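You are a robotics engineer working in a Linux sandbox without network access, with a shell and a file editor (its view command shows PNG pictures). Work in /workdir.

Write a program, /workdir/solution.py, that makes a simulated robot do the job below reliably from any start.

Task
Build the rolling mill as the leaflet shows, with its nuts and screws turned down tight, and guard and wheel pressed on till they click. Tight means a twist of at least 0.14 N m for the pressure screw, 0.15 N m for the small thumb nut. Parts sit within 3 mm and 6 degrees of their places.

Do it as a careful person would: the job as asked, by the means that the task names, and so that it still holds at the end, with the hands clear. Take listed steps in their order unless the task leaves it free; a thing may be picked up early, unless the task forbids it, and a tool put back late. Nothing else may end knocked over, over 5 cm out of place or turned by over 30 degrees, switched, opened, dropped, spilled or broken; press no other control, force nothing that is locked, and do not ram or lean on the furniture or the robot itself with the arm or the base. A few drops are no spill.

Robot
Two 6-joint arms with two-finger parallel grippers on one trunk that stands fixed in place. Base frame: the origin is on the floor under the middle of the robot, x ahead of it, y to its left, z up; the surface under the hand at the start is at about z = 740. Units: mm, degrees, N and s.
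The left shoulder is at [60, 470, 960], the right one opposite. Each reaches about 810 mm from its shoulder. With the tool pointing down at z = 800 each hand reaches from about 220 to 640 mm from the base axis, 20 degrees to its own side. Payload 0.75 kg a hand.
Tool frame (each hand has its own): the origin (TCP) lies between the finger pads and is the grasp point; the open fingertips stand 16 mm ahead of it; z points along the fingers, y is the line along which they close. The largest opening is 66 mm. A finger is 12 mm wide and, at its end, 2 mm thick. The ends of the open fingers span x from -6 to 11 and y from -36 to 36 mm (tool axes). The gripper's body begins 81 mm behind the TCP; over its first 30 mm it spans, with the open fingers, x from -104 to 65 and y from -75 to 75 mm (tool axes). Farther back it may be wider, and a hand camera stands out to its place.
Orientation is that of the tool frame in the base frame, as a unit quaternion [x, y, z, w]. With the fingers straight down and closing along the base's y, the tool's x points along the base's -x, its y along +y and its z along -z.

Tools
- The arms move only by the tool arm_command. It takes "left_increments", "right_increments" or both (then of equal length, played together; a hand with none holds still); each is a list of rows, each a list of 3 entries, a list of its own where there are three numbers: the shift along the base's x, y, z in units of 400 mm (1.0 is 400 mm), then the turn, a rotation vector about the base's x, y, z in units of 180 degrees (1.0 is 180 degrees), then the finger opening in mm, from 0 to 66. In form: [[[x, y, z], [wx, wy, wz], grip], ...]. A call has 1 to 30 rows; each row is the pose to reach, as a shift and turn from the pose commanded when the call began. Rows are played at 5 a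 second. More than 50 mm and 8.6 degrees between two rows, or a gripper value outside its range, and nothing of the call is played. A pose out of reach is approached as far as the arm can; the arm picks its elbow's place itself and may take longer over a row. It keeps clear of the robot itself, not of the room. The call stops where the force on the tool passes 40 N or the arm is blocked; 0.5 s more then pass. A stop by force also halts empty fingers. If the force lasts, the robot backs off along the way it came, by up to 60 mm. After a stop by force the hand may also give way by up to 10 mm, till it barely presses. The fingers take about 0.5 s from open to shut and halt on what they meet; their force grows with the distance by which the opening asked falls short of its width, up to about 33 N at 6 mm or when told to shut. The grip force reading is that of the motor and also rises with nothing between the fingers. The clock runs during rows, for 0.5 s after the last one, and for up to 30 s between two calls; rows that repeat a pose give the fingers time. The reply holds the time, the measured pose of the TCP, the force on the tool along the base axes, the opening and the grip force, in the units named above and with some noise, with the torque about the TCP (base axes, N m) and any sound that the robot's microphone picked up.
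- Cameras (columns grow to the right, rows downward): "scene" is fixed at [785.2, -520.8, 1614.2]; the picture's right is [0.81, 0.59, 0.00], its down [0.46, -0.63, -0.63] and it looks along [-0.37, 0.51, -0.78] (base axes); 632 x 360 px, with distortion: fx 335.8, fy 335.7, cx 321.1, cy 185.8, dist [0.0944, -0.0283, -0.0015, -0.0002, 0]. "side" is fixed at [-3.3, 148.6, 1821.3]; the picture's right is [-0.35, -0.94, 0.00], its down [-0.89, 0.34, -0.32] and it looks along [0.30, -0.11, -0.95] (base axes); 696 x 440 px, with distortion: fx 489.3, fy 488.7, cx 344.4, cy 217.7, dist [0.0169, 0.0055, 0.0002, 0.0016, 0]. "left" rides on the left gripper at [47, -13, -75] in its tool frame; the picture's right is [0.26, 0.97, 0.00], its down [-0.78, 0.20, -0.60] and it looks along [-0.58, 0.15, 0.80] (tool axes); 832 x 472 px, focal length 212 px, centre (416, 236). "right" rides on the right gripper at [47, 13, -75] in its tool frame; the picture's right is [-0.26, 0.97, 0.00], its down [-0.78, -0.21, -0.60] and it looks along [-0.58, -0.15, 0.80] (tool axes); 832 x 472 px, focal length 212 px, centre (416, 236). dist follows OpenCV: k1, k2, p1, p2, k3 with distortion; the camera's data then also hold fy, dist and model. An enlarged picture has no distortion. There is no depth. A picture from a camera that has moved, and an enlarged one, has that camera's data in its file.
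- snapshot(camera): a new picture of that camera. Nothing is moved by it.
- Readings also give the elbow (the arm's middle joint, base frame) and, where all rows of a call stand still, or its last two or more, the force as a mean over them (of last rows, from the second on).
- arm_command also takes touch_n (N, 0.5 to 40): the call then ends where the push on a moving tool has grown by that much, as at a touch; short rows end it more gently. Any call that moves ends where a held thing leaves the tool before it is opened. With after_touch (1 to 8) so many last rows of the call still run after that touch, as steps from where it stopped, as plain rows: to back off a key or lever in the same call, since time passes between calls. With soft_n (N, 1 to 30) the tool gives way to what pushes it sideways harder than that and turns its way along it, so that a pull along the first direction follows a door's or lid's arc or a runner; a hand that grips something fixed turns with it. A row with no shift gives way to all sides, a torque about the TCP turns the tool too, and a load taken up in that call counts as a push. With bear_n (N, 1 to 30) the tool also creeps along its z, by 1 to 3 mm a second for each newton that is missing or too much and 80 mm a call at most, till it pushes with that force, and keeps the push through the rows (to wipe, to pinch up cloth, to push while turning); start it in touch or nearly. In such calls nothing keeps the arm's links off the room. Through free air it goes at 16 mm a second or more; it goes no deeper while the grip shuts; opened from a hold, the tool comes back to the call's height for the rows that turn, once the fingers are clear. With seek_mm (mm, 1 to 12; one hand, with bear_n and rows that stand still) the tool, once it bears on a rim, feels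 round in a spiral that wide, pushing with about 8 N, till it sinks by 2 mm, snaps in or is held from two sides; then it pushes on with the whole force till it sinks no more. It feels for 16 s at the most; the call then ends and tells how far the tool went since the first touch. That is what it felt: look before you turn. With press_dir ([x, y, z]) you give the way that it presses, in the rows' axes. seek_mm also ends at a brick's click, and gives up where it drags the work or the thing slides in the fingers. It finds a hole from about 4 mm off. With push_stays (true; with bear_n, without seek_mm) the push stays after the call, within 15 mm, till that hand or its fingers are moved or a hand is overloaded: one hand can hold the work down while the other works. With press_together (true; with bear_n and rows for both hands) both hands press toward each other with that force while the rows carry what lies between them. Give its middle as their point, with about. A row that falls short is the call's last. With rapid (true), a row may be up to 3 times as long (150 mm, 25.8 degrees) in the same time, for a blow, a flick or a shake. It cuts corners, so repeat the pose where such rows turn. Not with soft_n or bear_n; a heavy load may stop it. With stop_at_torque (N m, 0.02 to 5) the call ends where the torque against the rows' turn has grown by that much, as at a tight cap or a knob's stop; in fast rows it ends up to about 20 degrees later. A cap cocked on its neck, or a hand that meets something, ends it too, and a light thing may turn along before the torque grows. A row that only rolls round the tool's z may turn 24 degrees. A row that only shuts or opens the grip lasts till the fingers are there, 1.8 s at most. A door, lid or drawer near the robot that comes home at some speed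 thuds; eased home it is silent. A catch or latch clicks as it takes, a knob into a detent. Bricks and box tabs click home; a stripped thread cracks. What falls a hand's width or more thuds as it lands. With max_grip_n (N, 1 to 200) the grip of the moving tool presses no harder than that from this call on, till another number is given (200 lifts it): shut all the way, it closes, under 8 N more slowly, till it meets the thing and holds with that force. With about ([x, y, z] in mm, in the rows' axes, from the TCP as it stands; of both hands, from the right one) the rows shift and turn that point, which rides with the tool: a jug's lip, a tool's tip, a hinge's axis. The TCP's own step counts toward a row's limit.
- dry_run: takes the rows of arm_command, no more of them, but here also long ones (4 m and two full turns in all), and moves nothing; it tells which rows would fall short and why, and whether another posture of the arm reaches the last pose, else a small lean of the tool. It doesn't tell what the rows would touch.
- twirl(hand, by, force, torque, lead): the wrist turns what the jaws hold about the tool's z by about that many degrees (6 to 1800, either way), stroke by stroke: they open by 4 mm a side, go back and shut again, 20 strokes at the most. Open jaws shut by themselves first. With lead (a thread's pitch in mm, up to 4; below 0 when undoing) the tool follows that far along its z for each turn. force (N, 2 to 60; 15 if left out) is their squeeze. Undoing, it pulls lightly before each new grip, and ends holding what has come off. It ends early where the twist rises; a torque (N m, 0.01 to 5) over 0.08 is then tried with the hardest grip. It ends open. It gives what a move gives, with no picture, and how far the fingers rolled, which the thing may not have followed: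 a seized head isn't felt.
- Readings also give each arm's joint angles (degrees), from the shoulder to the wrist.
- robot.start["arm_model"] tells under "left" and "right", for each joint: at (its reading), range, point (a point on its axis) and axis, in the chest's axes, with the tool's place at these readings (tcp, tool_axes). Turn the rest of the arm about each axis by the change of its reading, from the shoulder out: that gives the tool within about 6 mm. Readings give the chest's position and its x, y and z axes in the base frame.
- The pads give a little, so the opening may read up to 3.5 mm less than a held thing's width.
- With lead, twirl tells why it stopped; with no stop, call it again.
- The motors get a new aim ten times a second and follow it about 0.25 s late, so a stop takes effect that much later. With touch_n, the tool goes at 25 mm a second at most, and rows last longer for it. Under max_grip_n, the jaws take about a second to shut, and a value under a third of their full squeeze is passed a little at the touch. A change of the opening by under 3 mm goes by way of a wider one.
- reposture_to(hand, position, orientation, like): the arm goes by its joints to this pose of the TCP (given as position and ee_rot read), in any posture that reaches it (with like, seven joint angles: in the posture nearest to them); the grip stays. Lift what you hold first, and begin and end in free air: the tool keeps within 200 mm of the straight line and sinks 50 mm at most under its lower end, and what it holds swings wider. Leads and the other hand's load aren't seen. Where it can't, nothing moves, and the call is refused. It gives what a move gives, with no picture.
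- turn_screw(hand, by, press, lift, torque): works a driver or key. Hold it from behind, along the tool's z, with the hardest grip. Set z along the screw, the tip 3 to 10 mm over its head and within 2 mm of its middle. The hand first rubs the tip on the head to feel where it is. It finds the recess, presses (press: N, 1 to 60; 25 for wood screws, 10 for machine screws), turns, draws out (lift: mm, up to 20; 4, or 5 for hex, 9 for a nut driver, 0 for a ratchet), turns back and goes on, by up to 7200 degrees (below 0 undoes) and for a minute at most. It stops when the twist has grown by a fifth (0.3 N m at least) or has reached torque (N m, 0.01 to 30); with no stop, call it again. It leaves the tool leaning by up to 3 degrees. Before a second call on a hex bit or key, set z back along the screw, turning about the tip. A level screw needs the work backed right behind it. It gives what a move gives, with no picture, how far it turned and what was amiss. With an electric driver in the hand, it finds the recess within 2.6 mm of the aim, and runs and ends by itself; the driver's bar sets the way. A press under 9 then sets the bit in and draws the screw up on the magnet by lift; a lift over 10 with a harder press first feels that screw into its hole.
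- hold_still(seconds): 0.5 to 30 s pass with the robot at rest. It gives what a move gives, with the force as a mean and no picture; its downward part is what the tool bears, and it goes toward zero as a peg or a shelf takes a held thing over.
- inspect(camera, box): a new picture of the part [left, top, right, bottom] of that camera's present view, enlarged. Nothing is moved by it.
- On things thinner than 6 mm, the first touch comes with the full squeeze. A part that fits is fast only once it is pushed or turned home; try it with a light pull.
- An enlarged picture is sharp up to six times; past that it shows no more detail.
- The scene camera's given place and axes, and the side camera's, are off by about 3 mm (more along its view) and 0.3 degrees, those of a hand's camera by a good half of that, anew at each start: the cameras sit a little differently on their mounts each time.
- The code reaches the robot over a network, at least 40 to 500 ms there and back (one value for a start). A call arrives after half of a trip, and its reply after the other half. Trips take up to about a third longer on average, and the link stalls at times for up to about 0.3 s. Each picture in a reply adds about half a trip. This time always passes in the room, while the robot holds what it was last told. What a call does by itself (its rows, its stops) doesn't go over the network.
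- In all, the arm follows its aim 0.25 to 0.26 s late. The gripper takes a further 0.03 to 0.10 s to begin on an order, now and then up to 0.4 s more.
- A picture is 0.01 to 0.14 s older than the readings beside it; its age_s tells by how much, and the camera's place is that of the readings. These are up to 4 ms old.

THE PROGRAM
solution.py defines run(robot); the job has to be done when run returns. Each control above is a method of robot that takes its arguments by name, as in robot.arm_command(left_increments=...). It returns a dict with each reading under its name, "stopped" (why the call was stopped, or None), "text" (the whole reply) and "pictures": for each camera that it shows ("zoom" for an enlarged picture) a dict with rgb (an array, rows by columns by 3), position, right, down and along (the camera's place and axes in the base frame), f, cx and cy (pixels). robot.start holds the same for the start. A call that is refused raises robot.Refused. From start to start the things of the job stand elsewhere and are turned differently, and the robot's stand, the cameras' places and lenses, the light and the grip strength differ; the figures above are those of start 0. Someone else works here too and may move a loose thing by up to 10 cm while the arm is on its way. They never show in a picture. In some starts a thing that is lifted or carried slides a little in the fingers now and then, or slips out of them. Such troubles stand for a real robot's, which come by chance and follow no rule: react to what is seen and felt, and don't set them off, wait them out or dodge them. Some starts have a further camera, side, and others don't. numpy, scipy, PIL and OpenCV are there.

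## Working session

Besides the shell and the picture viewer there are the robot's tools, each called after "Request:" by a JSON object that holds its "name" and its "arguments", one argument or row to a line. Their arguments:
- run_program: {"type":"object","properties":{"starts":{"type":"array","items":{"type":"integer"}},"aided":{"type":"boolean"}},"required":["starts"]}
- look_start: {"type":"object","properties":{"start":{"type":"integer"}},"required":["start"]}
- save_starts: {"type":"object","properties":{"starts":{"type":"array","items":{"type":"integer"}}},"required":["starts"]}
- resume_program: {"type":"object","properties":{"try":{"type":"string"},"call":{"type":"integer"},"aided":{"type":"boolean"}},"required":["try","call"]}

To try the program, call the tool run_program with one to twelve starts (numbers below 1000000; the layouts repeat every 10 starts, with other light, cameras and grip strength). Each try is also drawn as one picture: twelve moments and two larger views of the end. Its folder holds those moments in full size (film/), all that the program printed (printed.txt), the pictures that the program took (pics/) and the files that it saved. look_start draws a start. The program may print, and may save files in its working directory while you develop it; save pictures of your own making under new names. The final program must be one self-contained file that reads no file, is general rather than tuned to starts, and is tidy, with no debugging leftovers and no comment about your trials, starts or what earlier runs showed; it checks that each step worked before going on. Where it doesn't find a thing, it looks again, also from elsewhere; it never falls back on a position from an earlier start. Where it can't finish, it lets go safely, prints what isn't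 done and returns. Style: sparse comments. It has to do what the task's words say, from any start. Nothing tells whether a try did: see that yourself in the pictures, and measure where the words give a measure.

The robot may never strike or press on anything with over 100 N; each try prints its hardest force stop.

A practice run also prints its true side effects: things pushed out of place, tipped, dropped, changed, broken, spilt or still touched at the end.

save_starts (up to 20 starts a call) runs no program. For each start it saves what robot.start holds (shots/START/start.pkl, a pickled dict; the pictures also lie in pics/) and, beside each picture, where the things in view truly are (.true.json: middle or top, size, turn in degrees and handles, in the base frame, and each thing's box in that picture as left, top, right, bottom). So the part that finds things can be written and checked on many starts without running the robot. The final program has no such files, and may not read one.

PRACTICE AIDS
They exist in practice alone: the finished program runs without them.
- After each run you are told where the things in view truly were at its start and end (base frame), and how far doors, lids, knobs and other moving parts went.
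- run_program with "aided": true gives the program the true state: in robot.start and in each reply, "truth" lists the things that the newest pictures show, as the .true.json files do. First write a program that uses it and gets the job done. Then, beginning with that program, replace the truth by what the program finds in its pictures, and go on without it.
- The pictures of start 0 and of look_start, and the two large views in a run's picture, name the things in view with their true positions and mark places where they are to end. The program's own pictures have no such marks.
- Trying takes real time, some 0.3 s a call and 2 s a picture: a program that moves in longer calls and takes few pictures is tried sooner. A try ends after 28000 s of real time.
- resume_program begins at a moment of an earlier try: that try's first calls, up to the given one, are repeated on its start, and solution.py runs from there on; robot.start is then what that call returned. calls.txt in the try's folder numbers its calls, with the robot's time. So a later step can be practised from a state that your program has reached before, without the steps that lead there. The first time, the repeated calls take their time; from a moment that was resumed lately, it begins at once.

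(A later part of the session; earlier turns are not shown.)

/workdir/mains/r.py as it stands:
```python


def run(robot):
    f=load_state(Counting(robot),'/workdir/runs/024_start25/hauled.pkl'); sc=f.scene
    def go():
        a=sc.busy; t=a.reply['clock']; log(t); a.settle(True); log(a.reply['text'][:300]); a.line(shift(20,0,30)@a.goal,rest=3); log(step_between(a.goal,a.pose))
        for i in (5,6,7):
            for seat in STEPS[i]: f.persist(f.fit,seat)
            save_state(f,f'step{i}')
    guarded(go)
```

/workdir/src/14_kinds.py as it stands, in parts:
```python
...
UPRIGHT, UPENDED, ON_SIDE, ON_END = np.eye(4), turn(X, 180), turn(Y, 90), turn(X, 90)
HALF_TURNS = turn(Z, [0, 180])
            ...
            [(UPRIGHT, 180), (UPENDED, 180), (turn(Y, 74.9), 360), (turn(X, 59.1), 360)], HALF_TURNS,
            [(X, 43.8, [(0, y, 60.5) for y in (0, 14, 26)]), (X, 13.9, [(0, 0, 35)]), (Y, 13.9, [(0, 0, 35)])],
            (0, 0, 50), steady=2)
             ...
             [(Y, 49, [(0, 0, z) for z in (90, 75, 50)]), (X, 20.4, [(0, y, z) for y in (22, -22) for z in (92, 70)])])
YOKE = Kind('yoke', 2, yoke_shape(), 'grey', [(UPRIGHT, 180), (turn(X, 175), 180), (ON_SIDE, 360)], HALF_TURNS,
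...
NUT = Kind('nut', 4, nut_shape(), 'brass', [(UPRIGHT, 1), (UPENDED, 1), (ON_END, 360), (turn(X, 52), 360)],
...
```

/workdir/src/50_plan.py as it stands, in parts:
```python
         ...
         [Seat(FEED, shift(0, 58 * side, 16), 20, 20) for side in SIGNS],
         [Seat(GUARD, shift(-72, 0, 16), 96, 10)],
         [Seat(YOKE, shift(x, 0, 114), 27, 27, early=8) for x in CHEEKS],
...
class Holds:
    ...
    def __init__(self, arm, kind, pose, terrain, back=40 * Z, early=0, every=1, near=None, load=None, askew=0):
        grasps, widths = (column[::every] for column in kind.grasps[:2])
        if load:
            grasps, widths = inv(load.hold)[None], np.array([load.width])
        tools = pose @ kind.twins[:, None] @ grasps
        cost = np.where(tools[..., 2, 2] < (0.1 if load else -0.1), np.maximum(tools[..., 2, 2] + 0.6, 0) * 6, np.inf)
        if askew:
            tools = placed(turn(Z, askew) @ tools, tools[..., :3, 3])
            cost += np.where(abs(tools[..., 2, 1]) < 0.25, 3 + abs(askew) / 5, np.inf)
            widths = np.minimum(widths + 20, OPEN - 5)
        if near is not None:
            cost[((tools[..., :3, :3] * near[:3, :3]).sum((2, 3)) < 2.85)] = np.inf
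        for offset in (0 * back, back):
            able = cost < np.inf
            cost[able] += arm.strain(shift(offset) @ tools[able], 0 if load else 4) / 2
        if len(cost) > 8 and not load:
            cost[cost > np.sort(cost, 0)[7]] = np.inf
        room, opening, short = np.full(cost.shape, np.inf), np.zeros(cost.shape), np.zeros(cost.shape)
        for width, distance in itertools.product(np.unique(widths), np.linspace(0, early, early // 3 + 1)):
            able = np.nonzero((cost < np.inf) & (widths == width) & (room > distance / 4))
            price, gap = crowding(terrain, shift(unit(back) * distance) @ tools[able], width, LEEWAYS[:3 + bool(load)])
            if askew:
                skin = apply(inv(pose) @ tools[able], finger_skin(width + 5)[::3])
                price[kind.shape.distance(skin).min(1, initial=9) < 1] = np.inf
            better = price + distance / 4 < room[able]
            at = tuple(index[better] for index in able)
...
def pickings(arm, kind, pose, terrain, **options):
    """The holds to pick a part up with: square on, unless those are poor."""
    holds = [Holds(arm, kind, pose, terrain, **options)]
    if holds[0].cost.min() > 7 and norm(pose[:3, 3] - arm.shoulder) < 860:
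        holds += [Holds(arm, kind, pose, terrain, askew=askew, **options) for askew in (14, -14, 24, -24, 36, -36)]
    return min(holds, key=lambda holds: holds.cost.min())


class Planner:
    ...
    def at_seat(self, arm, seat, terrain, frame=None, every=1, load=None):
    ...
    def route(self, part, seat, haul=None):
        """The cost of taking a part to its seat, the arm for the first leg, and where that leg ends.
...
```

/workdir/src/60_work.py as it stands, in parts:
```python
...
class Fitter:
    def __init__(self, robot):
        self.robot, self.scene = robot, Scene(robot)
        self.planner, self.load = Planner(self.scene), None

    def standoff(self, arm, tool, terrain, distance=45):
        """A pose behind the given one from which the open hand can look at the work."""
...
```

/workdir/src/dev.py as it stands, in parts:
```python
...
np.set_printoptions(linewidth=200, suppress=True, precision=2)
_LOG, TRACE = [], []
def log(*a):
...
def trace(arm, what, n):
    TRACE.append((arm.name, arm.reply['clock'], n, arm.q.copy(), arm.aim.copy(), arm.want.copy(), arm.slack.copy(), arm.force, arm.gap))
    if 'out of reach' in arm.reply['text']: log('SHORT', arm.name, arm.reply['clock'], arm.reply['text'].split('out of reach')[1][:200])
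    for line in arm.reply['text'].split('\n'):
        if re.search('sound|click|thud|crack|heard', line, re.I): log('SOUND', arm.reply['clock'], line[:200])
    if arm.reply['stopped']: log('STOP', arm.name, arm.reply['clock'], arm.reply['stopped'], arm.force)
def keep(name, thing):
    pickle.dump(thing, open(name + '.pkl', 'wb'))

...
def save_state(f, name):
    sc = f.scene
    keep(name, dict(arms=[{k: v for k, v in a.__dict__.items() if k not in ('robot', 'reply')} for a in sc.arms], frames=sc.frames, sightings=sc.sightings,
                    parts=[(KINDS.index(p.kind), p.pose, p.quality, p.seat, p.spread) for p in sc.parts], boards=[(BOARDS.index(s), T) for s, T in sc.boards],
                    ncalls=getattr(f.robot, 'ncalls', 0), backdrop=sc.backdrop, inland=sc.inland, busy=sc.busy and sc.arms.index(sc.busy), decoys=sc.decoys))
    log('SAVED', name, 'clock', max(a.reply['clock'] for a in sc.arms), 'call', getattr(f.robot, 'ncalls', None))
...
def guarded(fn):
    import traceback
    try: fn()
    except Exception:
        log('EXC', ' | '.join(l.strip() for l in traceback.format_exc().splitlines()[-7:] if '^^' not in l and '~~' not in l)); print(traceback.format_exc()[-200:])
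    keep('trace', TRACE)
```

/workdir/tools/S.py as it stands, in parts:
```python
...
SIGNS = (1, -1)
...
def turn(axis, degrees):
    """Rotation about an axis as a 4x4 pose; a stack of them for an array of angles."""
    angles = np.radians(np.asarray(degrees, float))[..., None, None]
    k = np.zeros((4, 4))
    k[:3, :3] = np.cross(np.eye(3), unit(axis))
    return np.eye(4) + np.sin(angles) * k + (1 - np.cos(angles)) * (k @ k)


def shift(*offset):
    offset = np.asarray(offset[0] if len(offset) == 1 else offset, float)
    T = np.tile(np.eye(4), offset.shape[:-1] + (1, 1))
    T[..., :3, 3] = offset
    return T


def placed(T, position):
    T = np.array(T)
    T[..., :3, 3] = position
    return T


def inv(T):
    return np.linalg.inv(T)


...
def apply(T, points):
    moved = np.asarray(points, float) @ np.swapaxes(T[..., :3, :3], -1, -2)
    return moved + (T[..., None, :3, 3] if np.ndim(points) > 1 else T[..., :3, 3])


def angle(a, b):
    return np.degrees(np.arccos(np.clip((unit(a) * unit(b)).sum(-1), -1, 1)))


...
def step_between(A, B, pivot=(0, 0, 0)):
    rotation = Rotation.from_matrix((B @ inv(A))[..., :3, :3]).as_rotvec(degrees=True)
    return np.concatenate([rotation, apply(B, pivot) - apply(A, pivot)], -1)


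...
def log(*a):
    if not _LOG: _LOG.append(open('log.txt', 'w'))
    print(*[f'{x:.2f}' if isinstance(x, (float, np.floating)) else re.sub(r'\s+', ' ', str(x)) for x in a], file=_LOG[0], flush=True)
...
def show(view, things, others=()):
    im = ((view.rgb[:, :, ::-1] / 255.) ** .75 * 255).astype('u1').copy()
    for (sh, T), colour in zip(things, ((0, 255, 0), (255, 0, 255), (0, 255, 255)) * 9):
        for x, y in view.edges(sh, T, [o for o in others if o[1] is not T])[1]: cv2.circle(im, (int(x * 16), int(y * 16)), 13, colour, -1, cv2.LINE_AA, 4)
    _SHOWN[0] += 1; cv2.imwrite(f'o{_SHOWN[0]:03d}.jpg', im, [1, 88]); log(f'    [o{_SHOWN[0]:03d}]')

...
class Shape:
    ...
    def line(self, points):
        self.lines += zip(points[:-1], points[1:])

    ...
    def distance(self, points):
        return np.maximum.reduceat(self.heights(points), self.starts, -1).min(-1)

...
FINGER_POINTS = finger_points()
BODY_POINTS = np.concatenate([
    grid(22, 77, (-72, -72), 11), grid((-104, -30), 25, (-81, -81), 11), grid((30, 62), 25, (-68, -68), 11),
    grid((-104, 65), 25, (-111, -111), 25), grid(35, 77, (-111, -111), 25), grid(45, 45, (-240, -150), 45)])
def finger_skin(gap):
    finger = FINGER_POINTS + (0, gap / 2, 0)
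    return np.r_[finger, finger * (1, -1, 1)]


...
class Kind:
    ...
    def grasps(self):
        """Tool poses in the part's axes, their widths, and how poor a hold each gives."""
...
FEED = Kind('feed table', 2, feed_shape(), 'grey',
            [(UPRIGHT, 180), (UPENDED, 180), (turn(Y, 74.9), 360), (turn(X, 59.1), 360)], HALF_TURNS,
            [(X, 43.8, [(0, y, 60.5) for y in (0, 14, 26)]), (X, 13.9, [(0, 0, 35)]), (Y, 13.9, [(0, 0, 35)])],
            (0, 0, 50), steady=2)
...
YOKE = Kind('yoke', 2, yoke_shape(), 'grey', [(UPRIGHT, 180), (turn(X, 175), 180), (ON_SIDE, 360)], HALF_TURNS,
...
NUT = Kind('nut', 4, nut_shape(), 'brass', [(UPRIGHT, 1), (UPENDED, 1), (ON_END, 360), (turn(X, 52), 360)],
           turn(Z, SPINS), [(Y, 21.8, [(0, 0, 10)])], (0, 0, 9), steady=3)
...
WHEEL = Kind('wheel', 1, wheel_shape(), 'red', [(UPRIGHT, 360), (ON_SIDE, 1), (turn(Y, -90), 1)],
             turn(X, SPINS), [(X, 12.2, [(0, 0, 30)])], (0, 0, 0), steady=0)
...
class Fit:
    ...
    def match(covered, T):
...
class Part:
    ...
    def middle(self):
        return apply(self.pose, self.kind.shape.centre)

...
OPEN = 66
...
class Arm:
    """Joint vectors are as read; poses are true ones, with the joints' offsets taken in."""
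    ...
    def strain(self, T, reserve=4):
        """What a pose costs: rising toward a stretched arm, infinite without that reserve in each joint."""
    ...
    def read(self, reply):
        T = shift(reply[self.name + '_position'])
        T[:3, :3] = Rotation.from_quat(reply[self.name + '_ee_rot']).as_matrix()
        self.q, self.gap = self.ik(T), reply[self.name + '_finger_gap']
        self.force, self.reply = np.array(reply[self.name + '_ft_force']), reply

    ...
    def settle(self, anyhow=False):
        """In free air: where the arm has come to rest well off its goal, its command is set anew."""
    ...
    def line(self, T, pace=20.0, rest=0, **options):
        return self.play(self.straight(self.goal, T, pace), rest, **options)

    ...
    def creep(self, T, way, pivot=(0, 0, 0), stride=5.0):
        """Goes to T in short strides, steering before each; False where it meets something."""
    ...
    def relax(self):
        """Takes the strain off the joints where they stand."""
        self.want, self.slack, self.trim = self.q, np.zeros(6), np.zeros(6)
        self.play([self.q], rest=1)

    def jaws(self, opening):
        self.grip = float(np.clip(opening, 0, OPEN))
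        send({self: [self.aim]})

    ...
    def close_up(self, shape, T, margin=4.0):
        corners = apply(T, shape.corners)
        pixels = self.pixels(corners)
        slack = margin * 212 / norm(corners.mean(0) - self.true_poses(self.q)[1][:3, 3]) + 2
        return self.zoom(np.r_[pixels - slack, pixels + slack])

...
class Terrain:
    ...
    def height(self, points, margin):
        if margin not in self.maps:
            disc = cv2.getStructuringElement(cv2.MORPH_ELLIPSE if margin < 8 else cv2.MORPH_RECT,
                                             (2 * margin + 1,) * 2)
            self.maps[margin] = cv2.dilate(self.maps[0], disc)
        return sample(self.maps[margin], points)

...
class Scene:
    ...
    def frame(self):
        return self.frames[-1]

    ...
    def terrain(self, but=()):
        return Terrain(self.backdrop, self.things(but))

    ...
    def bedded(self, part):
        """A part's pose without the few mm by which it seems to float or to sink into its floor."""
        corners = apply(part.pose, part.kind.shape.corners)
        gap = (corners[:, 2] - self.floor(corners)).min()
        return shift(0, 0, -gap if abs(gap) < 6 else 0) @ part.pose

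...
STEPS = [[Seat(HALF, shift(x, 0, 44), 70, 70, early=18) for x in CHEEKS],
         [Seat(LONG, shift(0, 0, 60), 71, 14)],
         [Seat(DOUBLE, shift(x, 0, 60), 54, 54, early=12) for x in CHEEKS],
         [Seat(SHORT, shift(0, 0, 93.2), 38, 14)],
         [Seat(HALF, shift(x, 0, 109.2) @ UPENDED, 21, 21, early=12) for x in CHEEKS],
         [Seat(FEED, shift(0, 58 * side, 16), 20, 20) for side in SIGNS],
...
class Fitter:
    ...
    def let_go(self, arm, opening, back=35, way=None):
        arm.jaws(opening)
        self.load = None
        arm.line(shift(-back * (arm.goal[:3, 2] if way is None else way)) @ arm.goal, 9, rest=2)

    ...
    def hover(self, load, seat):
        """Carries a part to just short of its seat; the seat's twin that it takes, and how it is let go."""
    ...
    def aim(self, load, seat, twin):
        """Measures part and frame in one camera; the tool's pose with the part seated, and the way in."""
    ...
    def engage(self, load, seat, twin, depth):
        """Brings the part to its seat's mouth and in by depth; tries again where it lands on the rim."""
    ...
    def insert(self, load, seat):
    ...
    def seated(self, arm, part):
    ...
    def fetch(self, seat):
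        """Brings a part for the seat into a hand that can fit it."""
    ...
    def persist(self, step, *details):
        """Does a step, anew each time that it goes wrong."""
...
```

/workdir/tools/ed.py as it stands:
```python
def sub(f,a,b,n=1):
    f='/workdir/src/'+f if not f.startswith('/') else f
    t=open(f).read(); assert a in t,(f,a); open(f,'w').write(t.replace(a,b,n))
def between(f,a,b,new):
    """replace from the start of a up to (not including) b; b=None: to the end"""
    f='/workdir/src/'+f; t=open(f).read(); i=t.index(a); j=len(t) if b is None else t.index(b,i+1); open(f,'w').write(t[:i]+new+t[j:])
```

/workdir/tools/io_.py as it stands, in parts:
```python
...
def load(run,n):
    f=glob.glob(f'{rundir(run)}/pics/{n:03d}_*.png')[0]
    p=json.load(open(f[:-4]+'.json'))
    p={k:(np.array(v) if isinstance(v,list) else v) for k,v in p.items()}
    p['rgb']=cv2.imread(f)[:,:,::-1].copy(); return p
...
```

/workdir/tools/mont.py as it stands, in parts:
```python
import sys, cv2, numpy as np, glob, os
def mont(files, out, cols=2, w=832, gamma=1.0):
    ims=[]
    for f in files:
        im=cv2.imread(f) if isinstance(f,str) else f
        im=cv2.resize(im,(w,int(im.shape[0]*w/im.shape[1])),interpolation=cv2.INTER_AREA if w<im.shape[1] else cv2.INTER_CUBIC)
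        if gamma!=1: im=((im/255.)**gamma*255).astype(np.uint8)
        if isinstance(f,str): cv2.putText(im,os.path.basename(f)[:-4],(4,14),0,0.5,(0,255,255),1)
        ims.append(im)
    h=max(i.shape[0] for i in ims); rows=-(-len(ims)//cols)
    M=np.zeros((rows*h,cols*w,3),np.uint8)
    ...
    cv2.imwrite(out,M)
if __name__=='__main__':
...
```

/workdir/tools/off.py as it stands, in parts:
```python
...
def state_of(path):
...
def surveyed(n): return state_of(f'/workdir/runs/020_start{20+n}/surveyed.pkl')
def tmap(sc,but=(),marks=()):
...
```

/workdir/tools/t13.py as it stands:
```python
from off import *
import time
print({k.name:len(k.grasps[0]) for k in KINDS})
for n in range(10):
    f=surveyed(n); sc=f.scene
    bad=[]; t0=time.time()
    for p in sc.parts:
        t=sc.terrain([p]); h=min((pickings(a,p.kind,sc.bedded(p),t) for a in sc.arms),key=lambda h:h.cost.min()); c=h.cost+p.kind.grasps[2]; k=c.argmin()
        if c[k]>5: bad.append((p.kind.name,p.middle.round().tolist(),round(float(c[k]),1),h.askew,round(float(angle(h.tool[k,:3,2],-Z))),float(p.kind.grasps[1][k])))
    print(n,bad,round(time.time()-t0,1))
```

```bash
cd /workdir/tools; cat > t14.py <<'EOF'
from off import *
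f=surveyed(9); sc=f.scene; a=sc.arms[1]
p=[p for p in sc.parts if p.kind is FEED and p.middle[0]>700][0]; w=[p for p in sc.parts if p.kind is WHEEL][0]
t=sc.terrain([p]); t0=sc.terrain([p,w])
for sk in (0,8,-8,14,-14,20,-20,28,-28):
    pose=sc.bedded(p); tools=(pose@FEED.twins[:,None]@FEED.grasps[0]).reshape(-1,4,4); tools=placed(turn(Z,sk)@tools,tools[:,:3,3])
    st=np.maximum(a.strain(tools),a.strain(shift(0,0,40)@tools)); ok=(st<np.inf)&(tools[:,2,2]<-.1); tools=tools[ok]; st=st[ok]
    if not len(tools): continue
    room=t.room(tools,BODY_POINTS,5); k=room.argmax(); P=apply(tools[k],BODY_POINTS); d=P[:,2]-t.height(P,5)
    print(sk,len(tools),room[k].round(),'tilt',angle(tools[k,:3,2],-Z).round(),'xup',tools[k,2,0].round(1),BODY_POINTS[d.argmin()],P[d.argmin()],'fing',t.room(tools[k],finger_skin(66),1).round(),st[k].round(1))
EOF
python3 t14.py; cd ..; python3 tools/ov.py 20:29 1 900 f0 
```

```text
0 114 -4.0 tilt 40.0 xup 0.6 [-61.71 -25.   -81.  ] [ 626.3  -265.31  837.33] fing 60.0 3.4
8 30 6.0 tilt 50.0 xup 0.8 [-30. -25. -81.] [ 642.39 -264.23  842.93] fing 60.0 1.8
-8 168 -8.0 tilt 40.0 xup -0.6 [ 62.   5. -68.] [ 646.1  -253.56  827.46] fing 57.0 3.0
-14 190 -4.0 tilt 50.0 xup -0.8 [  65.    0. -111.] [ 628.99 -253.38  836.86] fing 58.0 2.1
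-20 78 -3.0 tilt 50.0 xup -0.8 [  65.  -25. -111.] [ 634.18 -263.92  837.07] fing 58.0 2.0
-28 25 28.0 tilt 50.0 xup -0.8 [  65.  -25. -111.] [ 626.45 -245.94  833.24] fing 54.0 2.4
```

```bash
cd /workdir; cat > /tmp/e7.py <<'EOF'
import sys; sys.path.insert(0,'/workdir/tools')
from ed import *
P='50_plan.py'
sub(P,'''            if askew:
                skin = apply(inv(pose) @ tools[able], finger_skin(width + 5)[::3])
                price[kind.shape.distance(skin).min(1, initial=9) < 1] = np.inf
''','')
sub(P,'''        room, opening, short =''','''        if askew:
            able = np.nonzero(cost < np.inf)
            fingers = (inv(pose) @ tools[able] @ shift(np.outer(side * (widths[able[1]] + 5) / 2, Y)) for side in SIGNS)
            near, far = (kind.shape.distance(apply(T, FINGER_POINTS[:150] * (1, side, 1))).min(1)
                         for side, T in zip(SIGNS, fingers))
            tools[able] = tools[able] @ shift(np.outer((far - near) / 2, Y))
            cost[able] += np.where(near + far > 4, 0, np.inf)
        room, opening, short =''')
sub(P,"(14, -14, 24, -24, 36, -36)","(12, -12, 21, -21, 30, -30, 40, -40)")
sub('14_kinds.py',"(0, y, 60.5) for y in (0, 14, 26)","(0, y, 60.5) for y in (0, 18, 34)")
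EOF
python3 /tmp/e7.py; python3 build.py mains/r.py; cd tools; python3 t13.py; python3 -c "
from off import *
print(len(FINGER_POINTS),FINGER_POINTS[149])"
```

```text
2074 lines
{'long roller': 306, 'short roller': 306, 'feed table': 1330, 'guard': 2142, 'wheel': 290, 'yoke': 1252, 'pressure screw': 360, 'double bearing': 1560, 'half bearing': 1104, 'nut': 360}
0 [] 1.7
1 [] 1.6
2 [('yoke', [468.0, -72.0, 753.0], 6.0, 0, 20, 20.0), ('half bearing', [664.0, 343.0, 753.0], 7.6, -12, 31, 25.0)] 1.9
3 [] 1.6
4 [] 1.6
5 [('feed table', [632.0, -247.0, 777.0], 7.2, -12, 50, 43.8)] 1.7
6 [] 1.3
7 [] 1.7
8 [] 1.6
9 [('feed table', [736.0, -176.0, 776.0], 15.5, -40, 40, 43.8), ('yoke', [672.0, -327.0, 754.0], 6.8, 0, 30, 20.0)] 1.6
240 [  8.34   1.9  -38.  ]
```

```bash
cd /workdir
cat > /tmp/x.txt <<'EOF'
def say(arm,what):
    log(what,arm.reply['clock'],arm.q,arm.gap,arm.force,arm.reply[arm.name+'_torque'],step_between(arm.goal,arm.pose),'|',arm.reply['stopped'],'|',' '.join(l for l in arm.reply['text'].split('\n') if not re.match('(left|right)_|chest|clock',l)))
seat=STEPS[6][0]; load=f.fetch(seat); arm=load.arm
twin,opening,early=f.hover(load,seat); tool,way=f.engage(load,seat,twin,5)
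for d in (-3,0,2,4,7,10):
    arm.line(shift(way*d)@tool,3,rest=2); say(arm,f'push {d} {step_between(tool,arm.pose)}')
arm.relax(); f.let_go(arm,opening,60,way); load.part.seat=seat.pose@twin; load.part.quality=2; arm.jaws(OPEN); f.seated(arm,load.part)
f.persist(f.fit,STEPS[7][1])
seat=STEPS[8][2]; load=f.fetch(seat); arm=load.arm
twin,opening,early=f.hover(load,seat); tool,way=f.aim(load,seat,twin); log('hold',load.hold[:3,3])
arm.creep(shift(-way*(seat.entry+2))@tool,way,load.hold[:3,3]); arm.line(shift(way*5)@arm.goal,3,rest=2); say(arm,f'on {step_between(tool,arm.pose)}')
for k in range(4):
    arm.read(f.robot.twirl(hand=arm.name,by=360 if k<2 else 1800,force=15,torque=0.2,lead=1.0)); say(arm,f'twirl {step_between(tool,arm.pose)}')
    show(arm.close_up(NUT.shape,sc.frame@seat.short(7),12),[(NUT.shape,sc.frame@seat.pose)])
EOF
tools/R 024_start25/hauled "$(cat /tmp/x.txt)"
```

```text
2084 lines
resume call 196
```

Request:
{"name": "resume_program", "arguments": {
  "try": "024_start25",
  "call": 196
}}

```text
start 25: the program ran to its end; ended at 416 s after 93 calls; force stops 0; side effects: none; picture: runs/028_start25/film.png
truly, at the start (base frame, mm): mill frame middle [427.0, 41.0, 810.0], turned 98.0 degrees; long roller middle [459.0, 260.0, 773.0], turned 0.0 degrees; short roller middle [522.0, 274.0, 773.0], turned 0.0 degrees; half bearing middle [277.0, -68.0, 748.0], turned -101.0 degrees; double bearing middle [475.0, 407.0, 752.0], turned 64.0 degrees; half bearing middle [393.0, 330.0, 757.0], turned -90.0 degrees; feed table middle [634.0, -247.0, 773.0], turned 8.0 degrees; cheek yoke middle [310.0, -437.0, 749.0], turned -64.0 degrees; half bearing middle [406.0, 423.0, 748.0], turned -173.0 degrees; double bearing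 middle [562.0, 79.0, 756.0], turned -101.0 degrees; half bearing middle [321.0, 330.0, 757.0], turned -90.0 degrees; feed table middle [423.0, -287.0, 782.0], turned 162.0 degrees; cheek yoke middle [400.0, -113.0, 749.0], turned -84.0 degrees; pressure screw middle [551.0, -98.0, 770.0], turned 50.0 degrees; small thumb nut middle [685.0, -350.0, 747.0], turned 14.0 degrees; small thumb nut middle [272.0, -119.0, 747.0], turned 1.0 degrees
truly, at the end (base frame, mm): mill frame middle [323.0, 6.0, 810.0], turned 97.0 degrees; long roller middle [459.0, 260.0, 773.0], turned 0.0 degrees; short roller middle [522.0, 274.0, 773.0], turned 0.0 degrees; half bearing middle [498.0, -533.0, 748.0], turned -91.0 degrees; double bearing middle [475.0, 407.0, 752.0], turned 64.0 degrees; half bearing middle [393.0, 330.0, 757.0], turned -90.0 degrees; feed table middle [634.0, -247.0, 773.0], turned 8.0 degrees; cheek yoke middle [310.0, -437.0, 749.0], turned -64.0 degrees; half bearing middle [406.0, 423.0, 748.0], turned -173.0 degrees; double bearing middle [562.0, 79.0, 756.0], turned -101.0 degrees; half bearing middle [321.0, 330.0, 757.0], turned -90.0 degrees; feed table middle [423.0, -287.0, 782.0], turned 162.0 degrees; cheek yoke middle [433.0, -108.0, 750.0], turned 38.0 degrees; pressure screw middle [551.0, -98.0, 770.0], turned 50.0 degrees; small thumb nut middle [685.0, -350.0, 747.0], turned 14.0 degrees; small thumb nut middle [272.0, -119.0, 747.0], turned 1.0 degrees
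~~~~~~~^^^^^^
  File "solution.py", line 1975, in fetch
    raise Trouble(f'there is no way to bring a {seat.kind.name} to its place')
<run_path>.Trouble: there is no way to bring a yoke to its place
```

```bash
cd /workdir; G='settle' W=230 tools/L 28 | head -40
```

```text
route guard 1.44 right seat 282.00
 examine guard 0.94 [0.94 0.99 0. 1. ] [ 0.08 0.23 -0.12 0.14 1.12 2.21]
 spot grey [ 217.25 -299.51 750. ] None
 spot dark [ 216.57 -286.77 750. ] None
pick right guard [ 321.01 -301.51 798.79] cost 0.01 0.89 0.53 tilt 40.02 open 61.00 49.00 askew 0
 held guard 0.95 0.77 [ 0.01 -0.22 0.11 -2.42 0.27 2.71] 48.40
 engage guard before [-0.08 -0.02 -0.25 0.21 -0.44 11.86] in -1.14 of 5 [ 0.53 0.17 -0.46 0.51 1.91 11.31] [ 0.6 -1.7 10.4]
 held guard 0.89 0.78 [ 0.38 -2.22 0.24 -0.55 -0.07 -0.29] 48.40
 engage guard before [-0.12 0.15 -0.01 0.83 -0.64 12.61] in 4.66 of 5 [-0.24 0.4 0. -0.33 -0.9 5.3 ] [2. 1.7 3.9]
push -3 [-0.13 0.3 0.05 0.24 -0.91 3.14] 347.10 [ 43.11 26.97 110.11 68.38 35.38 73.36] 48.40 [1.2 1.8 3.4] [0.01, 0.25, 0.28] [-0.13 0.3 0.05 0.24 -0.91 0.14] | None | right joints allow a turn about the tool's z of: [100.0, -250
push 0 [ 0.05 0.34 -0.02 0.22 -0.61 0.94] 348.50 [ 43.1 27.32 110.18 69.25 35.26 72.49] 48.40 [3. 2.1 3.8] [0.13, 0.28, 0.3] [ 0.05 0.34 -0.02 0.22 -0.61 0.94] | None | right joints allow a turn about the tool's z of: [100.0, -240
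push 2 [ 0.2 0.35 -0.02 0.31 -0.42 0.54] 349.80 [ 43.07 27.41 110.21 69.65 35.28 72.07] 48.40 [2.1 2. 5.7] [0.09, 0.28, 0.31] [ 0.2 0.35 -0.02 0.32 -0.42 2.54] | None | right joints allow a turn about the tool's z of: [100.0, -240
SOUND 351.10 heard: snap
push 4 [ 0.31 0.25 0.02 0.31 0.38 -0.46] 351.10 [ 43.14 27.62 110.15 70.07 35.16 71.58] 48.40 [ 2.4 -0.8 9.7] [0.02, 0.31, 0.46] [0.31 0.25 0.02 0.31 0.38 3.54] | None | right joints allow a turn about the tool's z of: [100.0, -24
push 7 [ 0.46 0.11 -0.04 0.1 0.58 -0.56] 352.50 [ 43.19 27.59 110.33 70.62 34.98 71.03] 48.40 [-0.2 -4.5 14. ] [0.0, 0.49, 0.47] [ 0.46 0.11 -0.04 0.11 0.58 6.44] | None | right joints allow a turn about the tool's z of: [100.0, -
push 10 [ 0.75 0.05 -0.06 0.19 0.69 -0.67] 354.00 [ 43.14 27.63 110.47 71.35 34.98 70.25] 48.40 [-1. -7. 15.6] [0.03, 0.47, 0.45] [ 0.75 0.05 -0.06 0.2 0.67 9.33] | None | right joints allow a turn about the tool's z of: [100.0, -
seated guard 0.97 0.87 [ 0.02 0.04 -0.08 1.39 0.07 -0.52]
route yoke 2.02 right seat 359.60
 examine yoke 0.86 [0.89 0.93 0. 1. ] [ 0.33 -0.65 -0.03 2.03 2.16 -5.28]
pick right yoke [ 400.81 -113.72 748.79] cost 0.01 1.62 0.39 tilt 9.63 open 32.00 20 askew 0
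STOP right 380.20 stopped in row 9 (right hand): the held thing left the tool; the commanded pose is now the measured one [-4.2 -3.9 -0.5]
TROUBLE the right arm met something on its way
lost yoke [ 398.61 -111.89 912.65]
 spot grey [ 433.11 -105.16 750. ] ('yoke', np.float64(0.5923015504034057), ([ 435.78, -107.1 , 748.43]))
 spot brass [707.62 44.08 750. ] None
 spot brass [716.8 -85.34 750. ] None
TROUBLE there is no way to bring a yoke to its place
TROUBLE there is no way to bring a yoke to its place
TROUBLE there is no way to bring a yoke to its place
TROUBLE there is no way to bring a yoke to its place
TROUBLE there is no way to bring a yoke to its place
TROUBLE there is no way to bring a yoke to its place
TROUBLE there is no way to bring a yoke to its place
EXC return step(*details) | File "solution.py", line 2019, in fit | self.insert(self.fetch(seat), seat) | File "solution.py", line 1975, in fetch | raise Trouble(f'there is no way to bring a {seat.kind.name} to its place') | <run_
```

```bash
cd /workdir; python3 - <<'EOF'
import sys; sys.path.insert(0,'/workdir/tools')
from ed import *
sub('dev.py',"    keep('trace', TRACE)","    keep('trace', TRACE)\n    for f in _F: save_state(f, 'end')")
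sub('dev.py',"_LOG, TRACE = [], []","_LOG, TRACE, _F = [], [], []")
sub('60_work.py',"        self.planner, self.load = Planner(self.scene), None\n","        self.planner, self.load = Planner(self.scene), None\n        _F.append(self)  # DEV\n")
sub('dev.py',"sound|click|thud|crack|heard","^heard")
sub('50_plan.py',"shift(-72, 0, 16), 96, 10","shift(-70.6, 0, 16), 96, 10")
EOF
python3 build.py mains/r.py; cd tools; cat > t14.py <<'EOF'
from off import *
f=state_of('/workdir/runs/024_start25/hauled.pkl'); sc=f.scene; pl=f.planner
for p in sc.parts:
    if p.kind is YOKE:
        t=sc.terrain([p]); print(p.middle,p.pose[:3,2],[pickings(a,YOKE,sc.bedded(p),t).cost.min() for a in sc.arms],[[pl.at_seat(a,s,t).cost.min() for a in sc.arms] for s in STEPS[7]],[pl.route(p,s)[0] for s in STEPS[7]])
EOF
python3 t14.py; cd ..; grep -A3 "spot grey . 433" runs/028_start25/log.txt | cut -c1-150; ls runs/028_start25/pics/*.png | tail -6 | tr '\n' ' '
```

```text
2086 lines
[ 312.48 -434.3   753.35] [ 0. -0. -1.] [np.float64(inf), np.float64(0.0015259592025373644)] [[np.float64(0.027139322695587588), np.float64(0.11527132036370158)], [np.float64(0.18014779289912597), np.float64(0.0144575109434961)]] [np.float64(inf), np.float64(inf)]
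[ 398.79 -115.88  754.08] [ 0.01 -0.    1.  ] [np.float64(inf), np.float64(0.004973728536647529)] [[np.float64(0.027139322695587588), np.float64(0.11527132036370158)], [np.float64(0.18014779289912597), np.float64(0.0144575109434961)]] [np.float64(2.3559602528671717), np.float64(1.8459484185260087)]
 spot grey [ 433.11 -105.16 750. ] ('yoke', np.float64(0.5923015504034057), array([ 435.78, -107.1 , 748.43]))
 rec True [('nut', 0.33), ('double', 0.26), ('double', 0.25), ('nut', 0.3), ('nut', 0.3)] [0.52 0.9 0.34 1. ]
 spot brass [707.62 44.08 750. ] None
 rec False [('nut', 0.24), ('nut', 0.21), ('nut', 0.18)] [0.38 0.46 0.06 1. ]
runs/028_start25/pics/301_zoom.png runs/028_start25/pics/302_right.png runs/028_start25/pics/314_right.png runs/028_start25/pics/315_zoom.png runs/028_start25/pics/316_zoom.png runs/028_start25/pics/318_zoom.png 
```

```bash
cd /workdir; python3 - <<'EOF'
import sys; sys.path.insert(0,'/workdir/tools')
from ed import *
sub('14_kinds.py',"""[(UPRIGHT, 180), (turn(X, 175), 180), (ON_SIDE, 360)], HALF_TURNS,
            [(X, 20, [(0, y, 7) for y in (0, 18, 34)]), (Z, 14, [(0, 22, 7)])])""","""[(UPRIGHT, 180), (ON_END, 360), (turn(X, 175), 180), (ON_SIDE, 360)],
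            HALF_TURNS, [(X, 20, [(0, y, 7) for y in (0, 18, 34)]), (Z, 14, [(0, y, 7) for y in (22, 36)])], steady=2)""")
t=open('/tmp/x.txt').read().split('\n'); open('/tmp/x.txt','w').write('\n'.join(t[:2]+t[7:]).replace("if not re.match('(left|right)_|chest|clock',l)","if not re.match('(left|right)[_ ]|chest|clock',l)"))
EOF
tools/R 024_start25/hauled "$(cat /tmp/x.txt)"; cd tools; python3 t14.py
```

```text
2081 lines
resume call 196
[ 312.48 -434.3   753.35] [ 0. -0. -1.] [np.float64(inf), np.float64(0.0015259592025373644)] [[np.float64(0.027139322695587588), np.float64(0.11527132036370158)], [np.float64(0.18014779289912597), np.float64(0.0144575109434961)]] [np.float64(12.03712444639661), np.float64(12.139878622610105)]
[ 398.79 -115.88  754.08] [ 0.01 -0.    1.  ] [np.float64(inf), np.float64(0.004973728536647529)] [[np.float64(0.027139322695587588), np.float64(0.11527132036370158)], [np.float64(0.18014779289912597), np.float64(0.0144575109434961)]] [np.float64(2.3559602528671717), np.float64(1.8459484185260087)]
```

Request:
{"name": "resume_program", "arguments": {
  "try": "024_start25",
  "call": 196
}}

```text
start 25: the program ran to its end; ended at 563 s after 57 calls; force stops 0; side effects: yoke nut is still touched; picture: runs/029_start25/film.png
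truly, at the start (base frame, mm): mill frame middle [427.0, 41.0, 810.0], turned 98.0 degrees; long roller middle [459.0, 260.0, 773.0], turned 0.0 degrees; short roller middle [522.0, 274.0, 773.0], turned 0.0 degrees; half bearing middle [277.0, -68.0, 748.0], turned -101.0 degrees; double bearing middle [475.0, 407.0, 752.0], turned 64.0 degrees; half bearing middle [393.0, 330.0, 757.0], turned -90.0 degrees; feed table middle [634.0, -247.0, 773.0], turned 8.0 degrees; cheek yoke middle [310.0, -437.0, 749.0], turned -64.0 degrees; half bearing middle [406.0, 423.0, 748.0], turned -173.0 degrees; double bearing middle [562.0, 79.0, 756.0], turned -101.0 degrees; half bearing middle [321.0, 330.0, 757.0], turned -90.0 degrees; feed table middle [423.0, -287.0, 782.0], turned 162.0 degrees; cheek yoke middle [400.0, -113.0, 749.0], turned -84.0 degrees; pressure screw middle [551.0, -98.0, 770.0], turned 50.0 degrees; small thumb nut middle [685.0, -350.0, 747.0], turned 14.0 degrees; small thumb nut middle [272.0, -119.0, 747.0], turned 1.0 degrees
truly, at the end (base frame, mm): mill frame middle [323.0, 6.0, 810.0], turned 97.0 degrees; long roller middle [459.0, 260.0, 773.0], turned 0.0 degrees; short roller middle [522.0, 274.0, 773.0], turned 0.0 degrees; half bearing middle [498.0, -533.0, 748.0], turned -91.0 degrees; double bearing middle [475.0, 407.0, 752.0], turned 64.0 degrees; half bearing middle [393.0, 330.0, 757.0], turned -90.0 degrees; feed table middle [634.0, -247.0, 773.0], turned 8.0 degrees; cheek yoke middle [310.0, -437.0, 749.0], turned -64.0 degrees; half bearing middle [406.0, 423.0, 748.0], turned -173.0 degrees; double bearing middle [562.0, 79.0, 756.0], turned -101.0 degrees; half bearing middle [321.0, 330.0, 757.0], turned -90.0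 degrees; feed table middle [423.0, -287.0, 782.0], turned 162.0 degrees; cheek yoke middle [328.0, -26.0, 863.0], turned 96.0 degrees; pressure screw middle [551.0, -98.0, 770.0], turned 50.0 degrees; small thumb nut middle [685.0, -350.0, 747.0], turned 14.0 degrees; small thumb nut middle [272.0, -119.0, 747.0], turned 1.0 degrees
```

```bash
cd /workdir && ls src mains tools && wc -l src/*.py
```

```text
mains:
m1.py
m2.py
m3.py
m4.py
m5.py
r.py
sv.py
t1.py
t2.py
t3.py

src:
00_head.py
10_shape.py
12_models.py
14_kinds.py
20_vision.py
25_finding.py
30_arm.py
35_terrain.py
40_scene.py
42_survey.py
50_plan.py
55_haul.py
60_work.py
dev.py

tools:
L
R
S.py
an_fric.py
an_fric2.py
body.py
body2.py
bodyD.pkl
cal15.pkl
cal5.pkl
cal_an.py
cal_fit.py
cal_nl.py
ed.py
fit_a.py
fit_b.py
fit_c.py
fit_frame.py
fr.py
frame_poses.pkl
hl.py
io_.py
mont.py
off.py
ov.py
parts0.pkl
parts1.pkl
parts2.pkl
parts3.pkl
parts4.pkl
parts5.pkl
parts6.pkl
parts7.pkl
parts8.pkl
parts9.pkl
pfit.py
pl.py
rect_grip.py
scene0.pkl
scene1.pkl
scene2.pkl
scene3.pkl
scene4.pkl
scene5.pkl
scene6.pkl
scene7.pkl
scene8.pkl
scene9.pkl
sv.py
t0.py
t1.py
t10.py
t11.py
t12.py
t13.py
t14.py
t2.py
t3.py
t4.py
t5.py
t6.py
t7.py
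t8.py
t9.py
topv.py
    94 src/00_head.py
    96 src/10_shape.py
   177 src/12_models.py
    80 src/14_kinds.py
   259 src/20_vision.py
    91 src/25_finding.py
   246 src/30_arm.py
    63 src/35_terrain.py
   148 src/40_scene.py
   214 src/42_survey.py
   165 src/50_plan.py
    89 src/55_haul.py
   290 src/60_work.py
    56 src/dev.py
  2068 total
```

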